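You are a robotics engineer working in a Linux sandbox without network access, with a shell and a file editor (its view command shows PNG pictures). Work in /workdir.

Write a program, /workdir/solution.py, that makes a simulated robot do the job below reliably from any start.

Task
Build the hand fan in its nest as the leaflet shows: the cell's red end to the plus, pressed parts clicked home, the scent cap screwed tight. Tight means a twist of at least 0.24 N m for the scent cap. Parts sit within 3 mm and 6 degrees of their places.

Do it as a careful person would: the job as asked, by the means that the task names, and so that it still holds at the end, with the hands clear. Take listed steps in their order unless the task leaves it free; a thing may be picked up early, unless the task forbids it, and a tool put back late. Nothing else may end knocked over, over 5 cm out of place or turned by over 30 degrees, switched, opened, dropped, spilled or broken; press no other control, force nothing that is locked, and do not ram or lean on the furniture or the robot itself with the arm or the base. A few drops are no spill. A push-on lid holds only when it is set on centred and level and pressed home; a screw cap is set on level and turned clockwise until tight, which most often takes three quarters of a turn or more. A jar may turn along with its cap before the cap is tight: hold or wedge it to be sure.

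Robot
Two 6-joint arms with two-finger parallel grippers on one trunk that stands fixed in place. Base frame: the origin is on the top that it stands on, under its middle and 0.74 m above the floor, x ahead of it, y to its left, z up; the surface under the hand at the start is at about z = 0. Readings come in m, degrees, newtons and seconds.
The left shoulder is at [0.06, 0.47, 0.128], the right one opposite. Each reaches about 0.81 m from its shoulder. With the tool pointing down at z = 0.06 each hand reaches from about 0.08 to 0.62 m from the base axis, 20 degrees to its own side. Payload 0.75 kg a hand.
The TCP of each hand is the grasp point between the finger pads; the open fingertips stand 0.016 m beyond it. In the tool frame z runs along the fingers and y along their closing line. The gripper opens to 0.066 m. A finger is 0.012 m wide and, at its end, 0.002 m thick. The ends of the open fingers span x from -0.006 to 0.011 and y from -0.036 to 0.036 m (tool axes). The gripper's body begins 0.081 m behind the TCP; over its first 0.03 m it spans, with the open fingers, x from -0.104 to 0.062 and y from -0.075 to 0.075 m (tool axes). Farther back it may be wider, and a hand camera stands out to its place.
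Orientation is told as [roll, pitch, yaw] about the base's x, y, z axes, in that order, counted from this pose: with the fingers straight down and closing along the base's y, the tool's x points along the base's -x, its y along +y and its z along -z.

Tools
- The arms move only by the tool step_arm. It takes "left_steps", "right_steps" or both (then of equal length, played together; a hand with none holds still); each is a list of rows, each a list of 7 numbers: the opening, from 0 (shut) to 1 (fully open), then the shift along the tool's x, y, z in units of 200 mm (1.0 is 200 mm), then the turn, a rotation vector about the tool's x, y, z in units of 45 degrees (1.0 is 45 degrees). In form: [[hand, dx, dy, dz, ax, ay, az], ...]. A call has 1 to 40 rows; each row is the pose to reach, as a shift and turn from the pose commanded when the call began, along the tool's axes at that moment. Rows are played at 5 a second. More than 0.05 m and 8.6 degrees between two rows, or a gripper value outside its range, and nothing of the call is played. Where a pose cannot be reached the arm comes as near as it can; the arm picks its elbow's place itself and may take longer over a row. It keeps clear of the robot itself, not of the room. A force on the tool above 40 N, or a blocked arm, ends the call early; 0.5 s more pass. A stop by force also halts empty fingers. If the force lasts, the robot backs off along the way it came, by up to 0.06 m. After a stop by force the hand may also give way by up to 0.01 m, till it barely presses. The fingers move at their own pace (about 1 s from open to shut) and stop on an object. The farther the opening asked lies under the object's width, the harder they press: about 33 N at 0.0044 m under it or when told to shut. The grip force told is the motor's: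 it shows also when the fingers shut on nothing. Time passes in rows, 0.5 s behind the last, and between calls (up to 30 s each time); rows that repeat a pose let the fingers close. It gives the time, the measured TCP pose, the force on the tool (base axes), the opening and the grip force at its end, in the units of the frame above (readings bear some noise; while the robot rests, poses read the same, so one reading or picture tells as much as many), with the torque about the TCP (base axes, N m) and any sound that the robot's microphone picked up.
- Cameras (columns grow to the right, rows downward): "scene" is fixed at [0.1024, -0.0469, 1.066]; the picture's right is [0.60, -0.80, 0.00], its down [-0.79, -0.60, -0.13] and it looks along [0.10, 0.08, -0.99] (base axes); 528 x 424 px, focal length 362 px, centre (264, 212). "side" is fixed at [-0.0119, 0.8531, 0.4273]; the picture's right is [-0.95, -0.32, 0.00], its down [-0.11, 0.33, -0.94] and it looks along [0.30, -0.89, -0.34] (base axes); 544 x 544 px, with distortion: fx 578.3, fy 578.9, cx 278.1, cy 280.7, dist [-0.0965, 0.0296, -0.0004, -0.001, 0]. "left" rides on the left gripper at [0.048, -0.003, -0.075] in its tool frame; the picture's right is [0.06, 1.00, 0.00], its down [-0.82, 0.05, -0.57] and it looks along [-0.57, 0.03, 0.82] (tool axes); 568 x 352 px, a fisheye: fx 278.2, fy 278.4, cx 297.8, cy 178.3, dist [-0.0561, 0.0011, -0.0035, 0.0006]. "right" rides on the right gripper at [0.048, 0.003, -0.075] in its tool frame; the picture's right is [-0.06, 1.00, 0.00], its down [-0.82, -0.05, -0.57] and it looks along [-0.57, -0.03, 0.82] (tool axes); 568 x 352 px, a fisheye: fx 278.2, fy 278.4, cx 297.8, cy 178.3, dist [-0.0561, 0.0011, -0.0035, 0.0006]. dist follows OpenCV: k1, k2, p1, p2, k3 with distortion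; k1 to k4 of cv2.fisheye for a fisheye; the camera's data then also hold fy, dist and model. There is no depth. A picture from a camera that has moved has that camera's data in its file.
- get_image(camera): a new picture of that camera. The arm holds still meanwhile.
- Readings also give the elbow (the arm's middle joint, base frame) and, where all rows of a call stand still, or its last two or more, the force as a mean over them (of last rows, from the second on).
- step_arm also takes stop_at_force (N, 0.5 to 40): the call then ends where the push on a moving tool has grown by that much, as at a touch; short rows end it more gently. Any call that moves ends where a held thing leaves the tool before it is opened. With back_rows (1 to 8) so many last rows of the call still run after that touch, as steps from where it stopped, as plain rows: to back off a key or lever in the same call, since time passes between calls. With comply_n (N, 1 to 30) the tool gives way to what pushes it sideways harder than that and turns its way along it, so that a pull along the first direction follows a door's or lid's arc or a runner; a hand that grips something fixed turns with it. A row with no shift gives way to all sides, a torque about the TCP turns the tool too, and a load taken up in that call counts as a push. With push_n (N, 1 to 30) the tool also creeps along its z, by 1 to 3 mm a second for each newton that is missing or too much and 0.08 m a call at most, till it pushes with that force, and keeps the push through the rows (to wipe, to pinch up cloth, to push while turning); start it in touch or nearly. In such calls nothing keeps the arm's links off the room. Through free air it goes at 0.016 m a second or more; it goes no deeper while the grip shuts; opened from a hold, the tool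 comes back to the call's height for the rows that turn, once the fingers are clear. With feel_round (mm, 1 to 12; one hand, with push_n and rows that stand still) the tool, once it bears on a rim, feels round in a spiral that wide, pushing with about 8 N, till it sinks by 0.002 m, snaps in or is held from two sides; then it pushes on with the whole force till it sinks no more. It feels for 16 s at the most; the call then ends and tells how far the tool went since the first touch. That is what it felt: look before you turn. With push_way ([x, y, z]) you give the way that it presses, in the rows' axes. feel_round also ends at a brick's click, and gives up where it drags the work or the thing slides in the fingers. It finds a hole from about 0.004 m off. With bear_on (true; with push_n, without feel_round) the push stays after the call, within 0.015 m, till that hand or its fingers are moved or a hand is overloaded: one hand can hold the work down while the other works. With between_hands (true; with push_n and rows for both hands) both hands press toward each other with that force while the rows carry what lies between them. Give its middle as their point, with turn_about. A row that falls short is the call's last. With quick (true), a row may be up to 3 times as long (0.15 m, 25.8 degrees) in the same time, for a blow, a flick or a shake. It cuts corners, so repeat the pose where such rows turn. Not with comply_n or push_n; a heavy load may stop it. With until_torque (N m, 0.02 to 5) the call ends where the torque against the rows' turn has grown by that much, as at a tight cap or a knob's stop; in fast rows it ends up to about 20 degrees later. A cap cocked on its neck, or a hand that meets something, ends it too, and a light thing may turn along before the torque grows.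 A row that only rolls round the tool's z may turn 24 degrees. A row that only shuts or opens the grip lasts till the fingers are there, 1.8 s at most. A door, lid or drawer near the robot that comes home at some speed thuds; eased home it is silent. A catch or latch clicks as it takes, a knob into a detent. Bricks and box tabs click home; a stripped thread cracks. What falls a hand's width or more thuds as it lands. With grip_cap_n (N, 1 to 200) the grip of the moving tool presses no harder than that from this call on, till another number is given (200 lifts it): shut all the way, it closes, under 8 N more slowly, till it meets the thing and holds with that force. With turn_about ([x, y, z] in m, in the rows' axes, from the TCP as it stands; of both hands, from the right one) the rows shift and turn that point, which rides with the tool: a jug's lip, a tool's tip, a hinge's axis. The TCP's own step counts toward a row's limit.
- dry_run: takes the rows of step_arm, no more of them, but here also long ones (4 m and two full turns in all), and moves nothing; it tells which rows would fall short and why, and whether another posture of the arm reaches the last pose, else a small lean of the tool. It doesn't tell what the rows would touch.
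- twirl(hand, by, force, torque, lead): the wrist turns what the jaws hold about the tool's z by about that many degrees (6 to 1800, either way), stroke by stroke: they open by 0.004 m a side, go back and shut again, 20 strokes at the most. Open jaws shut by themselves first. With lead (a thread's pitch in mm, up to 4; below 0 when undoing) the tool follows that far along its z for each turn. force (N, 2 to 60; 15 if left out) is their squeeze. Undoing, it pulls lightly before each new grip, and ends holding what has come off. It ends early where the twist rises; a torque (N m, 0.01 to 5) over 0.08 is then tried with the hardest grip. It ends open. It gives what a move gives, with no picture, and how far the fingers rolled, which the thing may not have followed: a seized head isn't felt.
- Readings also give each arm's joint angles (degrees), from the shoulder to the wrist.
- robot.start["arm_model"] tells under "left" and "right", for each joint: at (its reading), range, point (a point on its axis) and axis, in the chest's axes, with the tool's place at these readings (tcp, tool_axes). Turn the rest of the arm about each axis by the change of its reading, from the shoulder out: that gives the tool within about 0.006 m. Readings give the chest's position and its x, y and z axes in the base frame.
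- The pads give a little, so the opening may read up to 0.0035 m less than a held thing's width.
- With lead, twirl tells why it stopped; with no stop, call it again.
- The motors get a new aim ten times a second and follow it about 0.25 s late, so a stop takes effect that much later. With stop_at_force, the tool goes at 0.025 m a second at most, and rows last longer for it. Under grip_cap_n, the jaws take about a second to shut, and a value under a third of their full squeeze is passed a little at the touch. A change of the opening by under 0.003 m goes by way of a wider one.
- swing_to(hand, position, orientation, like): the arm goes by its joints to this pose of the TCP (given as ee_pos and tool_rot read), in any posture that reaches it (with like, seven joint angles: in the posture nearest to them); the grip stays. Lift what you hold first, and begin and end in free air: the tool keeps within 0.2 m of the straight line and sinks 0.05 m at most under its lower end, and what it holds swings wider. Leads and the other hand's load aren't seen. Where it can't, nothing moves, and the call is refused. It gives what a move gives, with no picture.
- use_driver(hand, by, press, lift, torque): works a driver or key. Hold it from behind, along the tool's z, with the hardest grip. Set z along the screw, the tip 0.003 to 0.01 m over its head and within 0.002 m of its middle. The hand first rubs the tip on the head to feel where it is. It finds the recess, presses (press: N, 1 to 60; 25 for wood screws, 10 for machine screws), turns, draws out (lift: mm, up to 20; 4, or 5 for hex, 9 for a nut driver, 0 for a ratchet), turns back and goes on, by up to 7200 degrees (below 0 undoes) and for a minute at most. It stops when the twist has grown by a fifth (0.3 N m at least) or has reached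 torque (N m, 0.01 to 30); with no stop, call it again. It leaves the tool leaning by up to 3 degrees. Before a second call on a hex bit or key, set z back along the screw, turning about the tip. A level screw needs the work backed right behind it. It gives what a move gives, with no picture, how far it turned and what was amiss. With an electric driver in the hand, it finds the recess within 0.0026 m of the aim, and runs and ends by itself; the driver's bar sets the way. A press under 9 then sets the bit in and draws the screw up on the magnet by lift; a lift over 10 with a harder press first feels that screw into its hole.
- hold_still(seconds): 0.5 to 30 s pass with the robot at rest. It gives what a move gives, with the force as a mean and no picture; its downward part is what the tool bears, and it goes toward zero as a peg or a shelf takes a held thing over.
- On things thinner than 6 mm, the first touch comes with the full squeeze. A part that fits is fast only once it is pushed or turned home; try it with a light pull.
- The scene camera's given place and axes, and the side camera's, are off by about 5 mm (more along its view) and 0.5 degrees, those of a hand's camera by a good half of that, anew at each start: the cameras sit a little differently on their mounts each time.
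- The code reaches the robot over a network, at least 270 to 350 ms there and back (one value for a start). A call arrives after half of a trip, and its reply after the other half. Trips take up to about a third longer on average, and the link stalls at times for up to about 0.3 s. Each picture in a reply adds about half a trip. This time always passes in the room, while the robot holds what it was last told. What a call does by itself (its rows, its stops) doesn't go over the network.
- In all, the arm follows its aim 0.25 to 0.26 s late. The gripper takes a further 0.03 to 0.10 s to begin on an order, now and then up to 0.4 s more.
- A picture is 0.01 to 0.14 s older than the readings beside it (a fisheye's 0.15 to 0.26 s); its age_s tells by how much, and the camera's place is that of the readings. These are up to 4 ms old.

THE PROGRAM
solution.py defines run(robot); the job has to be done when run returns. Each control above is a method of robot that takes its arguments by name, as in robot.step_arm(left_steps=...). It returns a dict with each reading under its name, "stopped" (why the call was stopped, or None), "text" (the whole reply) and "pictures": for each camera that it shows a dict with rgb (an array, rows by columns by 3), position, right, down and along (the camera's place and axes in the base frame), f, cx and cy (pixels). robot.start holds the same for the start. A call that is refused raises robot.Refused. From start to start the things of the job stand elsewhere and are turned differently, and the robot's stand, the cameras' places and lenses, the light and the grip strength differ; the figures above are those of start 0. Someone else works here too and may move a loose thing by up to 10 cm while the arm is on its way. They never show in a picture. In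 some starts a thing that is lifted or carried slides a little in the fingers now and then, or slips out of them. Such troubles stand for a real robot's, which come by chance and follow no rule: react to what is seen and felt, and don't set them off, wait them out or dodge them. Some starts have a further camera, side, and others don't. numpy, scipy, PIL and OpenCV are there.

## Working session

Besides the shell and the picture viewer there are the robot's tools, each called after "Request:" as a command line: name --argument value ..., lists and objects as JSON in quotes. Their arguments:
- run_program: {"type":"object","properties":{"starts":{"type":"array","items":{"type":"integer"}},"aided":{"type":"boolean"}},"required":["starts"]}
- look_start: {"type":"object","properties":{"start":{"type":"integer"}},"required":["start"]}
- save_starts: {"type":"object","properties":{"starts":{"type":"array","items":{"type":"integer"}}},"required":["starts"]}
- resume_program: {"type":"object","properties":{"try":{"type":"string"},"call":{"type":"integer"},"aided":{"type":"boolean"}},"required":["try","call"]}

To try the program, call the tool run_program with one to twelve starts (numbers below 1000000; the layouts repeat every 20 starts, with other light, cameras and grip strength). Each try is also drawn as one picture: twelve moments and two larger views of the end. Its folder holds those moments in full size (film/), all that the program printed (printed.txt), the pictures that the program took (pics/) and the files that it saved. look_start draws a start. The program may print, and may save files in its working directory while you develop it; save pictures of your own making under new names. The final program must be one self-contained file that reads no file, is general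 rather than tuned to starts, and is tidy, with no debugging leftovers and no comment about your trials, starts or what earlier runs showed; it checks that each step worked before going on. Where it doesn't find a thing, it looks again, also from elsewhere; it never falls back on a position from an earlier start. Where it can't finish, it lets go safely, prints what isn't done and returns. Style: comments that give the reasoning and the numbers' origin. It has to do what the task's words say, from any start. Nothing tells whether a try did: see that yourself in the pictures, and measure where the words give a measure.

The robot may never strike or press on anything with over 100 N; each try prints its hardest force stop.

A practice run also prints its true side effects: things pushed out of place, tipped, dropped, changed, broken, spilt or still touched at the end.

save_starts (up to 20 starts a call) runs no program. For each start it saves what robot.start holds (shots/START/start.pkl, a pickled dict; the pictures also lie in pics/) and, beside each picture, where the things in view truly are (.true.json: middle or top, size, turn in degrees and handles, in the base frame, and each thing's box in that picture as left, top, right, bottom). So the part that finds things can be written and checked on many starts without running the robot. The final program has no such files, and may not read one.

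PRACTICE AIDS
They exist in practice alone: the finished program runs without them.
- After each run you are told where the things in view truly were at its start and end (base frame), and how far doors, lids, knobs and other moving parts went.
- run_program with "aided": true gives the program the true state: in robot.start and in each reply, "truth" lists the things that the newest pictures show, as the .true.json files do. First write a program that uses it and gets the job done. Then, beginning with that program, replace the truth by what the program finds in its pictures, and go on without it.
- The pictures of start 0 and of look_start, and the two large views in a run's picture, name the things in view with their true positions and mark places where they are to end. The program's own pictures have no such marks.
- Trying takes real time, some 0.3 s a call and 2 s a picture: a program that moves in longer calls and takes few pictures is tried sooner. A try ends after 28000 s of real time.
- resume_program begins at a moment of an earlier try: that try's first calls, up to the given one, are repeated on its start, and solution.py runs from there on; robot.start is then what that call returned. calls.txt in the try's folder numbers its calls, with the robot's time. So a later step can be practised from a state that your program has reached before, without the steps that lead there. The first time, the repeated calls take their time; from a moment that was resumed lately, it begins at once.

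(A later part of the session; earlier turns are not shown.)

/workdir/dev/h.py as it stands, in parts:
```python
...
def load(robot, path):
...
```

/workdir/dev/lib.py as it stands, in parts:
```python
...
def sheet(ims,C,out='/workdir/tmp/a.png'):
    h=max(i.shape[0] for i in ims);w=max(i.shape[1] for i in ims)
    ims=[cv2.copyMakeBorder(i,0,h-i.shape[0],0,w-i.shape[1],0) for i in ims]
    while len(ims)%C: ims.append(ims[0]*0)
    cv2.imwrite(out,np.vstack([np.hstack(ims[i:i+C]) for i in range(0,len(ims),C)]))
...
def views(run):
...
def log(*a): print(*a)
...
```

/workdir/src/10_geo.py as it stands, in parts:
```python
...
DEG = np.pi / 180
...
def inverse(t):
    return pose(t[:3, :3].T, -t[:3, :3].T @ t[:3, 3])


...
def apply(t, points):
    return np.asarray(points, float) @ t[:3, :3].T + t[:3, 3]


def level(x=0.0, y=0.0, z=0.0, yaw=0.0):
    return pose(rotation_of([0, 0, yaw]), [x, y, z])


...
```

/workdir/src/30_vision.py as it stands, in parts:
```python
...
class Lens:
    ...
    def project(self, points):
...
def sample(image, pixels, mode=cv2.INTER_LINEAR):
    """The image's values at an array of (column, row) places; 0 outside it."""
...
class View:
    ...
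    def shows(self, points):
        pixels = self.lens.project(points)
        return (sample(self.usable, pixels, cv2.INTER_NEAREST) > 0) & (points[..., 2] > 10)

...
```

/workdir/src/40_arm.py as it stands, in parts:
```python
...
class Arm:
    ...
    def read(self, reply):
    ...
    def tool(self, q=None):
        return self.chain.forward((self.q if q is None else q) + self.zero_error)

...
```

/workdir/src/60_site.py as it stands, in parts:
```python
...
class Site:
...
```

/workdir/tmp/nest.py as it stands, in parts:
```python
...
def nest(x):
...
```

Request:
run_program --starts '[20,21,22,23,24,25,26,27,28,29]' --aided true

```text
start 20: the program ran to its end; ended at 136 s after 92 calls; force stops 0; side effects: none; picture: runs/025_start20/film.png
truly, at the start (base frame, m): front shell middle [0.235, 0.301, 0.017], turned -147.0 degrees; power key middle [0.28, -0.139, 0.006], turned 158.0 degrees; speed board middle [0.262, 0.021, 0.014], turned 163.0 degrees; scent pad middle [0.358, -0.074, 0.005], turned -142.0 degrees; motor middle [0.423, 0.172, 0.014], turned -49.0 degrees; five-blade impeller middle [0.372, 0.265, 0.008], turned 64.0 degrees; short cell middle [0.322, 0.146, 0.009], turned -118.0 degrees; handle cover middle [0.468, -0.125, 0.01], turned -81.0 degrees; speed wheel middle [0.232, -0.316, 0.006], turned -128.0 degrees; back grille middle [0.473, -0.227, 0.015], turned -76.0 degrees; scent cap middle [0.316, -0.191, 0.007], turned 106.0 degrees; short cell rest middle [0.37, -0.125, 0.004], turned 0.0 degrees; hand fan leaflet middle [0.639, -0.01, 0.133], turned -90.0 degrees; three-blade propeller middle [0.434, -0.419, 0.01], turned -70.0 degrees; speed knob middle [0.33, -0.45, 0.007], turned -90.0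 degrees
truly, at the end (base frame, m): front shell middle [0.235, 0.301, 0.017], turned -147.0 degrees; power key middle [0.28, -0.139, 0.006], turned 158.0 degrees; speed board middle [0.262, 0.021, 0.014], turned 163.0 degrees; scent pad middle [0.358, -0.074, 0.005], turned -142.0 degrees; motor middle [0.423, 0.172, 0.014], turned -49.0 degrees; five-blade impeller middle [0.372, 0.265, 0.008], turned 64.0 degrees; short cell middle [0.322, 0.146, 0.009], turned -118.0 degrees; handle cover middle [0.468, -0.125, 0.01], turned -81.0 degrees; speed wheel middle [0.232, -0.316, 0.006], turned -128.0 degrees; back grille middle [0.473, -0.227, 0.015], turned -76.0 degrees; scent cap middle [0.316, -0.191, 0.007], turned 106.0 degrees; speed knob middle [0.33, -0.45, 0.007], turned -90.0 degrees; battery lid middle [0.325, -0.535, 0.009], turned -88.0 degrees; three-blade propeller middle [0.434, -0.419, 0.01], turned -70.0 degrees; long cell middle [0.305, -0.645, 0.013], turned -90.0 degrees; long cell middle [0.345, -0.645, 0.013], turned -90.0 degrees

start 21: the program ran to its end; ended at 138 s after 92 calls; force stops 0; side effects: none; picture: runs/025_start21/film.png
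truly, at the start (base frame, m): front shell middle [0.172, 0.059, 0.017], turned 35.0 degrees; power key middle [0.331, 0.295, 0.006], turned 113.0 degrees; speed board middle [0.556, 0.313, 0.014], turned 162.0 degrees; scent pad middle [0.387, -0.026, 0.005], turned 76.0 degrees; motor middle [0.177, 0.337, 0.014], turned -144.0 degrees; five-blade impeller middle [0.361, 0.217, 0.008], turned -165.0 degrees; short cell middle [0.38, 0.146, 0.009], turned 80.0 degrees; handle cover middle [0.399, -0.168, 0.01], turned 155.0 degrees; speed wheel middle [0.286, -0.292, 0.006], turned 178.0 degrees; back grille middle [0.511, -0.237, 0.015], turned 172.0 degrees; scent cap middle [0.231, -0.169, 0.007], turned 1.0 degrees; short cell rest middle [0.32, -0.075, 0.004], turned 0.0 degrees; hand fan leaflet middle [0.56, 0.047, 0.133], turned -92.0 degrees; three-blade propeller middle [0.384, -0.369, 0.01], turned -70.0 degrees; speed knob middle [0.28, -0.4, 0.007], turned -90.0 degrees
truly, at the end (base frame, m): front shell middle [0.178, 0.118, 0.017], turned 38.0 degrees; power key middle [0.331, 0.295, 0.006], turned 113.0 degrees; speed board middle [0.556, 0.313, 0.014], turned 162.0 degrees; scent pad middle [0.387, -0.026, 0.005], turned 76.0 degrees; motor middle [0.177, 0.337, 0.014], turned -144.0 degrees; five-blade impeller middle [0.361, 0.217, 0.008], turned -165.0 degrees; short cell middle [0.38, 0.146, 0.009], turned 80.0 degrees; handle cover middle [0.399, -0.168, 0.01], turned 155.0 degrees; speed wheel middle [0.286, -0.292, 0.006], turned 178.0 degrees; back grille middle [0.511, -0.237, 0.015], turned 172.0 degrees; scent cap middle [0.231, -0.169, 0.007], turned 1.0 degrees; battery lid middle [0.275, -0.485, 0.009], turned -88.0 degrees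; speed knob middle [0.28, -0.4, 0.007], turned -90.0 degrees; three-blade propeller middle [0.384, -0.369, 0.01], turned -70.0 degrees; long cell middle [0.255, -0.595, 0.013], turned -90.0 degrees; long cell middle [0.295, -0.595, 0.013], turned -90.0 degrees

start 22: the program ran to its end; ended at 139 s after 92 calls; force stops 0; side effects: none; picture: runs/025_start22/film.png
truly, at the start (base frame, m): front shell middle [0.226, 0.117, 0.017], turned 86.0 degrees; power key middle [0.419, 0.239, 0.006], turned 18.0 degrees; speed board middle [0.551, 0.345, 0.014], turned 132.0 degrees; scent pad middle [0.255, -0.17, 0.005], turned 171.0 degrees; motor middle [0.349, 0.354, 0.014], turned 16.0 degrees; five-blade impeller middle [0.277, 0.242, 0.008], turned -115.0 degrees; short cell middle [0.206, -0.127, 0.009], turned -132.0 degrees; handle cover middle [0.266, -0.226, 0.01], turned -78.0 degrees; speed wheel middle [0.358, -0.031, 0.006], turned 10.0 degrees; back grille middle [0.389, -0.215, 0.015], turned 23.0 degrees; scent cap middle [0.453, -0.067, 0.007], turned 175.0 degrees; short cell rest middle [0.277, -0.077, 0.004], turned -13.0 degrees; hand fan leaflet middle [0.589, 0.043, 0.133], turned -89.0 degrees; three-blade propeller middle [0.384, -0.369, 0.01], turned -70.0 degrees; speed knob middle [0.28, -0.4, 0.007], turned -90.0 degrees
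truly, at the end (base frame, m): front shell middle [0.226, 0.117, 0.017], turned 86.0 degrees; power key middle [0.419, 0.239, 0.006], turned 18.0 degrees; speed board middle [0.551, 0.345, 0.014], turned 132.0 degrees; scent pad middle [0.255, -0.17, 0.005], turned 171.0 degrees; motor middle [0.349, 0.354, 0.014], turned 16.0 degrees; five-blade impeller middle [0.277, 0.242, 0.008], turned -115.0 degrees; short cell middle [0.206, -0.127, 0.009], turned -132.0 degrees; handle cover middle [0.266, -0.226, 0.01], turned -78.0 degrees; speed wheel middle [0.358, -0.031, 0.006], turned 10.0 degrees; back grille middle [0.389, -0.215, 0.015], turned 23.0 degrees; scent cap middle [0.453, -0.067, 0.007], turned 175.0 degrees; battery lid middle [0.275, -0.485, 0.009], turned -88.0 degrees; speed knob middle [0.28, -0.4, 0.007], turned -90.0 degrees; long cell middle [0.255, -0.595, 0.013], turned -90.0 degrees; three-blade propeller middle [0.384, -0.369, 0.01], turned -70.0 degrees; long cell middle [0.295, -0.595, 0.013], turned -90.0 degrees

start 23: the program ran to its end; ended at 135 s after 92 calls; force stops 0; side effects: none; picture: runs/025_start23/film.png
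truly, at the start (base frame, m): front shell middle [0.368, 0.062, 0.017], turned 99.0 degrees; power key middle [0.414, 0.272, 0.006], turned -163.0 degrees; speed board middle [0.528, 0.278, 0.014], turned 168.0 degrees; scent pad middle [0.346, -0.342, 0.005], turned -172.0 degrees; motor middle [0.219, 0.115, 0.014], turned -177.0 degrees; five-blade impeller middle [0.341, 0.179, 0.008], turned 79.0 degrees; short cell middle [0.254, -0.354, 0.009], turned -84.0 degrees; handle cover middle [0.237, -0.18, 0.01], turned 44.0 degrees; speed wheel middle [0.34, -0.288, 0.006], turned -92.0 degrees; back grille middle [0.508, -0.332, 0.015], turned 32.0 degrees; scent cap middle [0.462, -0.146, 0.007], turned 56.0 degrees; short cell rest middle [0.37, -0.175, 0.004], turned 0.0 degrees; hand fan leaflet middle [0.634, -0.049, 0.133], turned -91.0 degrees; three-blade propeller middle [0.434, -0.469, 0.01], turned -70.0 degrees; speed knob middle [0.33, -0.5, 0.007], turned -90.0 degrees; battery lid middle [0.325, -0.585, 0.009], turned -88.0 degrees
truly, at the end (base frame, m): front shell middle [0.317, 0.096, 0.017], turned 105.0 degrees; power key middle [0.414, 0.272, 0.006], turned -163.0 degrees; speed board middle [0.528, 0.278, 0.014], turned 168.0 degrees; scent pad middle [0.346, -0.342, 0.005], turned -172.0 degrees; motor middle [0.219, 0.115, 0.014], turned -177.0 degrees; five-blade impeller middle [0.341, 0.179, 0.008], turned 79.0 degrees; short cell middle [0.254, -0.354, 0.009], turned -84.0 degrees; handle cover middle [0.237, -0.18, 0.01], turned 44.0 degrees; speed wheel middle [0.34, -0.288, 0.006], turned -92.0 degrees; back grille middle [0.508, -0.332, 0.015], turned 32.0 degrees; scent cap middle [0.462, -0.146, 0.007], turned 56.0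 degrees; speed knob middle [0.33, -0.5, 0.007], turned -90.0 degrees; battery lid middle [0.325, -0.585, 0.009], turned -88.0 degrees; three-blade propeller middle [0.434, -0.469, 0.01], turned -70.0 degrees; long cell middle [0.305, -0.695, 0.013], turned -90.0 degrees; long cell middle [0.345, -0.695, 0.013], turned -90.0 degrees

start 24: the program ran to its end; ended at 136 s after 92 calls; force stops 0; side effects: none; picture: runs/025_start24/film.png
truly, at the start (base frame, m): front shell middle [0.395, 0.095, 0.017], turned -75.0 degrees; power key middle [0.26, 0.136, 0.006], turned 166.0 degrees; speed board middle [0.587, 0.236, 0.014], turned 156.0 degrees; scent pad middle [0.292, -0.167, 0.005], turned 30.0 degrees; motor middle [0.479, -0.137, 0.014], turned -86.0 degrees; five-blade impeller middle [0.468, 0.277, 0.008], turned -43.0 degrees; short cell middle [0.242, -0.106, 0.009], turned 11.0 degrees; handle cover middle [0.485, -0.23, 0.01], turned 30.0 degrees; speed wheel middle [0.238, -0.347, 0.006], turned -103.0 degrees; back grille middle [0.371, -0.313, 0.015], turned -129.0 degrees; scent cap middle [0.558, -0.375, 0.007], turned 52.0 degrees; short cell rest middle [0.37, -0.175, 0.004], turned 0.0 degrees; three-blade propeller middle [0.434, -0.469, 0.01], turned -70.0 degrees; speed knob middle [0.33, -0.5, 0.007], turned -90.0 degrees; battery lid middle [0.325, -0.585, 0.009], turned -88.0 degrees; hand fan leaflet middle [0.639, -0.06, 0.133], turned -90.0 degrees
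truly, at the end (base frame, m): front shell middle [0.395, 0.095, 0.017], turned -75.0 degrees; power key middle [0.26, 0.136, 0.006], turned 166.0 degrees; speed board middle [0.587, 0.236, 0.014], turned 156.0 degrees; scent pad middle [0.292, -0.167, 0.005], turned 30.0 degrees; motor middle [0.479, -0.137, 0.014], turned -86.0 degrees; five-blade impeller middle [0.468, 0.277, 0.008], turned -43.0 degrees; short cell middle [0.242, -0.106, 0.009], turned 11.0 degrees; handle cover middle [0.485, -0.23, 0.01], turned 30.0 degrees; speed wheel middle [0.238, -0.347, 0.006], turned -103.0 degrees; back grille middle [0.371, -0.313, 0.015], turned -129.0 degrees; scent cap middle [0.558, -0.375, 0.007], turned 52.0 degrees; speed knob middle [0.33, -0.5, 0.007], turned -90.0 degrees; battery lid middle [0.325, -0.585, 0.009], turned -88.0 degrees; three-blade propeller middle [0.434, -0.469, 0.01], turned -70.0 degrees; long cell middle [0.305, -0.695, 0.013], turned -90.0 degrees; long cell middle [0.345, -0.695, 0.013], turned -90.0 degrees

start 25: the program ran to its end; ended at 133 s after 92 calls; force stops 0; side effects: none; picture: runs/025_start25/film.png
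truly, at the start (base frame, m): front shell middle [0.381, 0.114, 0.017], turned -102.0 degrees; power key middle [0.467, 0.021, 0.006], turned -104.0 degrees; speed board middle [0.306, 0.357, 0.014], turned 100.0 degrees; scent pad middle [0.259, -0.302, 0.005], turned 49.0 degrees; motor middle [0.402, 0.207, 0.014], turned -141.0 degrees; five-blade impeller middle [0.309, 0.23, 0.008], turned 0.0 degrees; short cell middle [0.386, -0.23, 0.009], turned 35.0 degrees; handle cover middle [0.416, -0.136, 0.01], turned -106.0 degrees; speed wheel middle [0.174, -0.069, 0.006], turned 170.0 degrees; back grille middle [0.263, -0.225, 0.015], turned -94.0 degrees; scent cap middle [0.164, -0.235, 0.007], turned 109.0 degrees; short cell rest middle [0.32, -0.125, 0.004], turned 0.0 degrees; hand fan leaflet middle [0.591, -0.003, 0.133], turned -90.0 degrees; three-blade propeller middle [0.384, -0.419, 0.01], turned -70.0 degrees; speed knob middle [0.28, -0.45, 0.007], turned -90.0 degrees; battery lid middle [0.275, -0.535, 0.009], turned -88.0 degrees
truly, at the end (base frame, m): front shell middle [0.381, 0.114, 0.017], turned -102.0 degrees; power key middle [0.467, 0.021, 0.006], turned -104.0 degrees; speed board middle [0.306, 0.357, 0.014], turned 100.0 degrees; scent pad middle [0.259, -0.302, 0.005], turned 49.0 degrees; motor middle [0.402, 0.207, 0.014], turned -141.0 degrees; five-blade impeller middle [0.309, 0.23, 0.008], turned 0.0 degrees; short cell middle [0.386, -0.23, 0.009], turned 35.0 degrees; handle cover middle [0.416, -0.136, 0.01], turned -106.0 degrees; speed wheel middle [0.174, -0.069, 0.006], turned 170.0 degrees; back grille middle [0.263, -0.225, 0.015], turned -94.0 degrees; scent cap middle [0.164, -0.235, 0.007], turned 109.0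 degrees; speed knob middle [0.28, -0.45, 0.007], turned -90.0 degrees; battery lid middle [0.275, -0.535, 0.009], turned -88.0 degrees; three-blade propeller middle [0.384, -0.419, 0.01], turned -70.0 degrees; long cell middle [0.255, -0.645, 0.013], turned -90.0 degrees; long cell middle [0.295, -0.645, 0.013], turned -90.0 degrees

start 26: the program ran to its end; ended at 138 s after 92 calls; force stops 0; side effects: none; picture: runs/025_start26/film.png
truly, at the start (base frame, m): front shell middle [0.256, 0.176, 0.017], turned -87.0 degrees; power key middle [0.268, 0.006, 0.006], turned -6.0 degrees; speed board middle [0.1, 0.146, 0.014], turned -95.0 degrees; scent pad middle [0.38, -0.077, 0.005], turned -125.0 degrees; motor middle [0.434, 0.285, 0.014], turned -21.0 degrees; five-blade impeller middle [0.362, 0.351, 0.008], turned 72.0 degrees; short cell middle [0.342, -0.149, 0.009], turned -23.0 degrees; handle cover middle [0.419, -0.016, 0.01], turned 86.0 degrees; speed wheel middle [0.277, -0.191, 0.006], turned 162.0 degrees; back grille middle [0.199, -0.049, 0.015], turned -95.0 degrees; scent cap middle [0.283, -0.099, 0.007], turned 43.0 degrees; short cell rest middle [0.32, -0.025, 0.004], turned 0.0 degrees; hand fan leaflet middle [0.589, 0.105, 0.133], turned -89.0 degrees; three-blade propeller middle [0.384, -0.319, 0.01], turned -70.0 degrees; speed knob middle [0.28, -0.35, 0.007], turned -90.0 degrees; battery lid middle [0.275, -0.435, 0.009], turned -88.0 degrees
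truly, at the end (base frame, m): front shell middle [0.256, 0.176, 0.017], turned -87.0 degrees; power key middle [0.268, 0.006, 0.006], turned -6.0 degrees; speed board middle [0.1, 0.146, 0.014], turned -95.0 degrees; scent pad middle [0.38, -0.077, 0.005], turned -125.0 degrees; motor middle [0.434, 0.285, 0.014], turned -21.0 degrees; five-blade impeller middle [0.362, 0.351, 0.008], turned 72.0 degrees; short cell middle [0.342, -0.149, 0.009], turned -23.0 degrees; handle cover middle [0.419, -0.016, 0.01], turned 86.0 degrees; speed wheel middle [0.277, -0.191, 0.006], turned 162.0 degrees; back grille middle [0.199, -0.049, 0.015], turned -95.0 degrees; scent cap middle [0.283, -0.099, 0.007], turned 43.0 degrees; battery lid middle [0.275, -0.435, 0.009], turned -88.0 degrees; long cell middle [0.255, -0.545, 0.013], turned -90.0 degrees; speed knob middle [0.28, -0.35, 0.007], turned -90.0 degrees; long cell middle [0.295, -0.545, 0.013], turned -90.0 degrees; long cell rest middle [0.275, -0.545, 0.004], turned -90.0 degrees

start 27: the program ran to its end; ended at 134 s after 92 calls; force stops 0; side effects: none; picture: runs/025_start27/film.png
truly, at the start (base frame, m): front shell middle [0.376, 0.115, 0.017], turned -64.0 degrees; power key middle [0.462, 0.382, 0.006], turned -23.0 degrees; speed board middle [0.262, 0.364, 0.014], turned 167.0 degrees; scent pad middle [0.294, -0.2, 0.005], turned 35.0 degrees; motor middle [0.531, 0.288, 0.014], turned 28.0 degrees; five-blade impeller middle [0.299, 0.288, 0.008], turned 40.0 degrees; short cell middle [0.546, -0.219, 0.009], turned 13.0 degrees; handle cover middle [0.224, -0.126, 0.01], turned 95.0 degrees; speed wheel middle [0.456, -0.154, 0.006], turned 17.0 degrees; back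 grille middle [0.422, -0.07, 0.015], turned -114.0 degrees; scent cap middle [0.37, -0.161, 0.007], turned -178.0 degrees; short cell rest middle [0.32, -0.075, 0.004], turned 0.0 degrees; hand fan leaflet middle [0.589, 0.04, 0.133], turned -90.0 degrees; three-blade propeller middle [0.384, -0.369, 0.01], turned -70.0 degrees; speed knob middle [0.28, -0.4, 0.007], turned -90.0 degrees; battery lid middle [0.275, -0.485, 0.009], turned -88.0 degrees
truly, at the end (base frame, m): front shell middle [0.376, 0.115, 0.017], turned -64.0 degrees; power key middle [0.462, 0.382, 0.006], turned -23.0 degrees; speed board middle [0.262, 0.364, 0.014], turned 167.0 degrees; scent pad middle [0.294, -0.2, 0.005], turned 35.0 degrees; motor middle [0.531, 0.288, 0.014], turned 28.0 degrees; five-blade impeller middle [0.299, 0.288, 0.008], turned 40.0 degrees; short cell middle [0.546, -0.219, 0.009], turned 13.0 degrees; handle cover middle [0.224, -0.126, 0.01], turned 95.0 degrees; speed wheel middle [0.456, -0.154, 0.006], turned 17.0 degrees; back grille middle [0.422, -0.07, 0.015], turned -114.0 degrees; scent cap middle [0.37, -0.161, 0.007], turned -178.0 degrees; battery lid middle [0.275, -0.485, 0.009], turned -88.0 degrees; speed knob middle [0.28, -0.4, 0.007], turned -90.0 degrees; three-blade propeller middle [0.384, -0.369, 0.01], turned -70.0 degrees; long cell middle [0.255, -0.595, 0.013], turned -90.0 degrees; long cell middle [0.295, -0.595, 0.013], turned -90.0 degrees

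start 28: the program ran to its end; ended at 135 s after 92 calls; force stops 0; side effects: none; picture: runs/025_start28/film.png
truly, at the start (base frame, m): front shell middle [0.229, 0.051, 0.017], turned -66.0 degrees; power key middle [0.314, 0.157, 0.006], turned 55.0 degrees; speed board middle [0.38, 0.188, 0.014], turned -86.0 degrees; scent pad middle [0.249, -0.237, 0.005], turned -33.0 degrees; motor middle [0.354, 0.087, 0.014], turned -84.0 degrees; five-blade impeller middle [0.229, 0.184, 0.008], turned 97.0 degrees; short cell middle [0.422, 0.04, 0.009], turned -137.0 degrees; handle cover middle [0.275, -0.331, 0.01], turned 49.0 degrees; speed wheel middle [0.229, -0.155, 0.006], turned -53.0 degrees; back grille middle [0.518, -0.376, 0.015], turned 120.0 degrees; scent cap middle [0.154, -0.105, 0.007], turned -164.0 degrees; short cell rest middle [0.32, -0.175, 0.004], turned 0.0 degrees; hand fan leaflet middle [0.589, -0.06, 0.133], turned -90.0 degrees; three-blade propeller middle [0.384, -0.469, 0.01], turned -70.0 degrees
truly, at the end (base frame, m): front shell middle [0.229, 0.051, 0.017], turned -66.0 degrees; power key middle [0.314, 0.157, 0.006], turned 55.0 degrees; speed board middle [0.38, 0.188, 0.014], turned -86.0 degrees; scent pad middle [0.249, -0.237, 0.005], turned -33.0 degrees; motor middle [0.354, 0.087, 0.014], turned -84.0 degrees; five-blade impeller middle [0.229, 0.184, 0.008], turned 97.0 degrees; short cell middle [0.422, 0.04, 0.009], turned -137.0 degrees; handle cover middle [0.275, -0.331, 0.01], turned 49.0 degrees; speed wheel middle [0.229, -0.155, 0.006], turned -53.0 degrees; back grille middle [0.518, -0.376, 0.015], turned 120.0 degrees; scent cap middle [0.154, -0.105, 0.007], turned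 -164.0 degrees; speed knob middle [0.28, -0.5, 0.007], turned -90.0 degrees; three-blade propeller middle [0.384, -0.469, 0.01], turned -70.0 degrees; battery lid middle [0.275, -0.585, 0.009], turned -88.0 degrees; long cell middle [0.255, -0.695, 0.013], turned -90.0 degrees; long cell middle [0.295, -0.695, 0.013], turned -90.0 degrees

start 29: the program ran to its end; ended at 137 s after 92 calls; force stops 0; side effects: none; picture: runs/025_start29/film.png
truly, at the start (base frame, m): front shell middle [0.146, 0.288, 0.017], turned -159.0 degrees; power key middle [0.172, 0.159, 0.006], turned 163.0 degrees; speed board middle [0.425, 0.206, 0.014], turned 32.0 degrees; scent pad middle [0.129, -0.226, 0.005], turned 64.0 degrees; motor middle [0.331, 0.216, 0.014], turned -30.0 degrees; five-blade impeller middle [0.189, 0.045, 0.008], turned -148.0 degrees; short cell middle [0.24, -0.128, 0.009], turned 74.0 degrees; handle cover middle [0.33, -0.175, 0.01], turned -93.0 degrees; speed wheel middle [0.132, -0.057, 0.006], turned 111.0 degrees; back grille middle [0.312, -0.291, 0.015], turned 87.0 degrees; scent cap middle [0.169, -0.358, 0.007], turned -110.0 degrees; hand fan leaflet middle [0.489, -0.06, 0.133], turned -90.0 degrees; short cell rest middle [0.22, -0.175, 0.004], turned 0.0 degrees; three-blade propeller middle [0.284, -0.469, 0.01], turned -70.0 degrees
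truly, at the end (base frame, m): front shell middle [0.146, 0.288, 0.017], turned -159.0 degrees; power key middle [0.172, 0.159, 0.006], turned 163.0 degrees; speed board middle [0.425, 0.206, 0.014], turned 32.0 degrees; scent pad middle [0.129, -0.226, 0.005], turned 64.0 degrees; motor middle [0.331, 0.216, 0.014], turned -30.0 degrees; five-blade impeller middle [0.189, 0.045, 0.008], turned -148.0 degrees; short cell middle [0.24, -0.128, 0.009], turned 74.0 degrees; handle cover middle [0.33, -0.175, 0.01], turned -93.0 degrees; speed wheel middle [0.132, -0.057, 0.006], turned 111.0 degrees; back grille middle [0.312, -0.291, 0.015], turned 87.0 degrees; scent cap middle [0.169, -0.358, 0.007], turned -110.0 degrees; three-blade propeller middle [0.284, -0.469, 0.01], turned -70.0 degrees; speed knob middle [0.18, -0.5, 0.007], turned -90.0 degrees; battery lid middle [0.175, -0.585, 0.009], turned -88.0 degrees; back guard middle [0.315, -0.645, 0.022], turned -90.0 degrees; long cell middle [0.195, -0.695, 0.013], turned -90.0 degrees
```

```bash
cd /workdir; grep -h "camera\|nest sup" runs/025_*/notes.txt | awk '{print $1=="camera"? "cam " substr($2,1,4) : $5}' | tr '\n' ' '; cat > tmp/t.py <<'EOF'
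exec(open('/workdir/dev/lib.py').read())
V=[v for v in views('025_start'+sys.argv[1]) if v.name=='survey']
sheet([np.ascontiguousarray(v.rgb[...,::-1]) for v in V[:1]+V[2:8]+V[9:]],3)
EOF
python3 tmp/t.py 26
```

```text
cam 1.0 cam 0.96 0.83 0.86 0.85 0.76 0.76 0.86 0.73 0.73 cam 1.0 cam 0.95 0.92 0.92 0.85 0.85 0.76 0.81 0.67 0.70 cam 1.0 cam 0.97 0.87 0.90 0.84 0.82 0.83 0.82 0.82 0.76 cam 1.0 cam 0.98 0.84 0.82 0.91 0.75 0.80 0.82 0.84 0.87 cam 1.0 cam 1.0 0.81 0.73 0.85 0.75 0.79 0.68 0.82 0.82 cam 1.0 cam 0.99 0.81 0.79 0.86 0.80 0.92 0.87 0.93 0.88 cam 1.0 cam 0.96 0.93 0.91 0.83 0.91 0.79 0.83 0.71 0.73 cam 1.0 cam 0.98 0.84 0.81 0.86 0.85 0.75 0.82 0.71 0.68 cam 1.0 cam 1.0 0.83 0.82 0.83 0.80 0.85 0.82 0.93 0.82 cam 0.97 cam 0.94 0.79 0.83 0.84 0.77 0.87 0.85 0.90 0.81 
```

View /workdir/tmp/a.png

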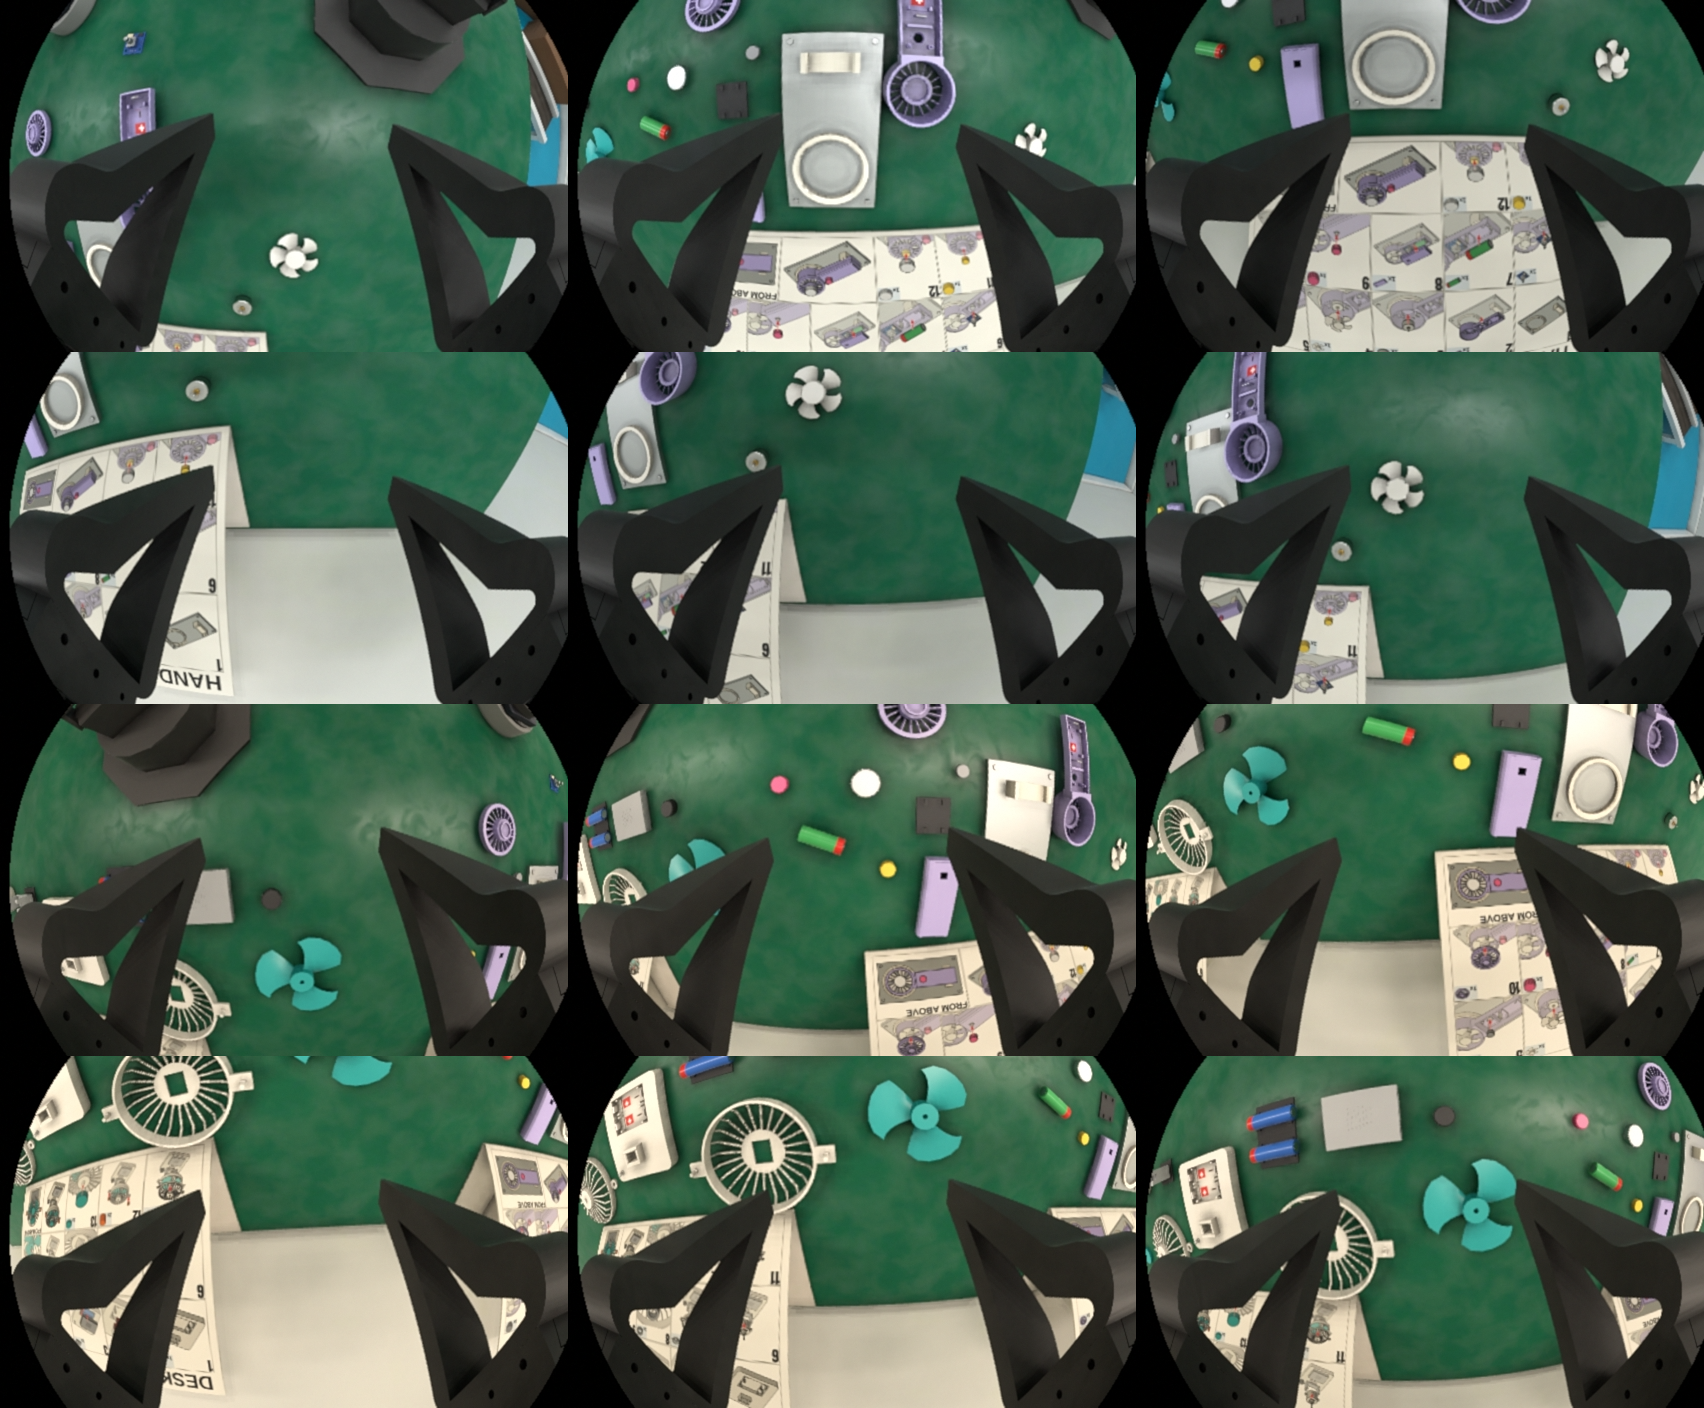

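```bash
cd /workdir; cat >> dev/lib.py <<'EOF'
def survey_data(run):
    st=pickle.load(open(glob.glob(f'/workdir/runs/{run}*/state_sighted.pkl')[0],'rb'))
    class R: pass
    r=R(); r.start=st['start']; site=Site(r)
    for a,d in zip(site.arms,st['arms']): a.__dict__.update(d)
    site.nest=st['nest']; V=[v for v in views(run) if v.name=='survey']; T={}
    for v in V:
        v.arm=site.arms[v.side=='right']; v.raw=v.camera; v.camera=v.arm.tool(v.q)@v.arm.mount
        for t in v.truth: T[t['name']]=t
    return site,V,T
def true_place(t):
    p=level(t['centre'][0]*1000,t['centre'][1]*1000,0,(t['yaw']+(0 if 'impeller' in t['name'] else 90))*DEG)
    return p@level(52.5) if t['name']=='front shell' else p
EOF
cat > tmp/t.py <<'EOF'
exec(open('/workdir/dev/lib.py').read())
X,Y=np.meshgrid(np.arange(780,0,-2.),np.arange(620,-700,-2.),indexing='ij');P=np.stack([X,Y,X*0+10],-1)
ims=[];F={}
for s in range(20,30):
    site,V,T=survey_data(f'025_start{s}')
    acc=0;W=1e-30
    for v in V:
        I=np.log(v.image+12); g=(I[...,1]-I[...,0]>.3)&(I[...,1]>I[...,2])&(v.usable>0); mat=np.median(I[g],0)
        if s<22: print(s,v.side,np.exp(mat).round()-12,end=';')
        C=apply(inverse(v.camera),P);w=v.shows(C)*(300/np.linalg.norm(C,axis=-1))**12
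        w=w*sample(np.minimum(cv2.distanceTransform(v.usable,2,3),12),v.lens.project(C))
        acc=acc+sample(I-mat,v.lens.project(C))*w[...,None];W=W+w[...,None]
    M=acc/W
    ims.append((np.exp(M+np.log([42,105,72]))-12).clip(0,255).astype(np.uint8)[...,::-1])
    for n,t in T.items():
        c=np.array(t['centre'][:2])*1000; r={'short cell':3,'front shell':15,'back grille':25,'five-blade impeller':10,'speed board':14,'handle cover':15}.get(n,5)
        m=M[np.hypot(X-c[0],Y-c[1])<r]
        if len(m): m=np.median(m,0); F.setdefault(n,[]).append([m[0]-m[1],m[2]-m[1],m[1]])
    m=np.median(M[np.hypot(X-site.nest[0,3]+60,Y-site.nest[1,3])<20],0);F.setdefault('nest',[]).append([m[0]-m[1],m[2]-m[1],m[1]])
print()
for n,f in F.items(): print(f'{n:22}',np.mean(f,0),np.min(f,0),np.max(f,0))
sheet([np.ascontiguousarray(i) for i in ims[:9]],3)
EOF
python3 tmp/t.py
```

```text
20 left [ 49. 110.  82.];20 left [ 47. 105.  78.];20 left [ 54. 116.  87.];20 left [ 48. 110.  81.];20 left [ 41. 102.  74.];20 left [ 48. 111.  82.];20 left [ 48. 109.  80.];20 right [ 50. 109.  78.];20 right [ 50. 108.  77.];20 right [ 52. 106.  77.];20 right [ 49. 105.  75.];20 right [38. 92. 64.];20 right [ 49. 110.  78.];20 right [ 53. 114.  82.];21 left [35. 82. 60.];21 left [39. 86. 63.];21 left [44. 93. 69.];21 left [38. 87. 64.];21 left [35. 85. 62.];21 left [35. 84. 61.];21 left [38. 87. 64.];21 right [44. 99. 72.];21 right [ 49. 107.  79.];21 right [ 49. 100.  74.];21 right [42. 94. 68.];21 right [40. 96. 69.];21 right [ 44. 100.  72.];21 right [ 48. 103.  75.];
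front shell            [0.72 0.51 0.04] [ 0.7   0.45 -0.2 ] [0.74 0.54 0.24]
power key              [0.64 0.26 0.43] [0.54 0.21 0.22] [0.72 0.29 0.55]
speed board            [ 0.42  0.42 -0.05] [ 0.21  0.15 -0.21] [0.54 0.54 0.04]
scent pad              [ 0.72 -0.4   0.69] [ 0.61 -0.62  0.44] [ 0.78 -0.07  0.82]
motor                  [0.71 0.13 0.48] [0.66 0.04 0.33] [0.74 0.21 0.9 ]
five-blade impeller    [0.68 0.23 0.79] [0.66 0.21 0.67] [0.71 0.31 0.88]
short cell             [ 0.01 -0.2   0.53] [-0.06 -0.25  0.41] [ 0.12 -0.12  0.58]
handle cover           [0.72 0.44 0.59] [0.69 0.38 0.54] [0.74 0.49 0.64]
speed wheel            [1.17 0.49 0.2 ] [ 0.97  0.42 -0.07] [1.26 0.54 0.34]
back grille            [0.73 0.5  0.04] [ 0.68  0.45 -0.03] [0.78 0.54 0.14]
scent cap              [0.66 0.27 0.73] [0.62 0.24 0.55] [0.68 0.31 0.85]
speed knob             [ 0.65  0.26 -0.16] [ 0.45  0.17 -0.21] [ 0.69  0.28 -0.06]
battery lid            [0.66 0.28 0.62] [0.63 0.26 0.52] [0.69 0.32 0.68]
three-blade propeller  [-0.18  0.26  0.51] [-0.25  0.25  0.38] [-0.    0.27  0.64]
long cell              [0.32 0.7  0.13] [ 0.2   0.42 -0.33] [0.63 0.78 0.28]
short cell rest        [ 0.65  0.27 -0.25] [ 0.62  0.26 -0.3 ] [ 0.67  0.28 -0.22]
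hand fan leaflet       [0.74 0.25 0.58] [0.64 0.19 0.1 ] [1.07 0.39 0.85]
back guard             [0.31 0.12 0.11] [-0.03  0.01 -0.19] [0.68 0.31 0.62]
nest                   [0.64 0.25 0.65] [0.6  0.23 0.54] [0.66 0.32 0.85]
long cell rest         [ 0.66  0.28 -0.33] [ 0.63  0.27 -0.4 ] [ 0.68  0.29 -0.29]
```

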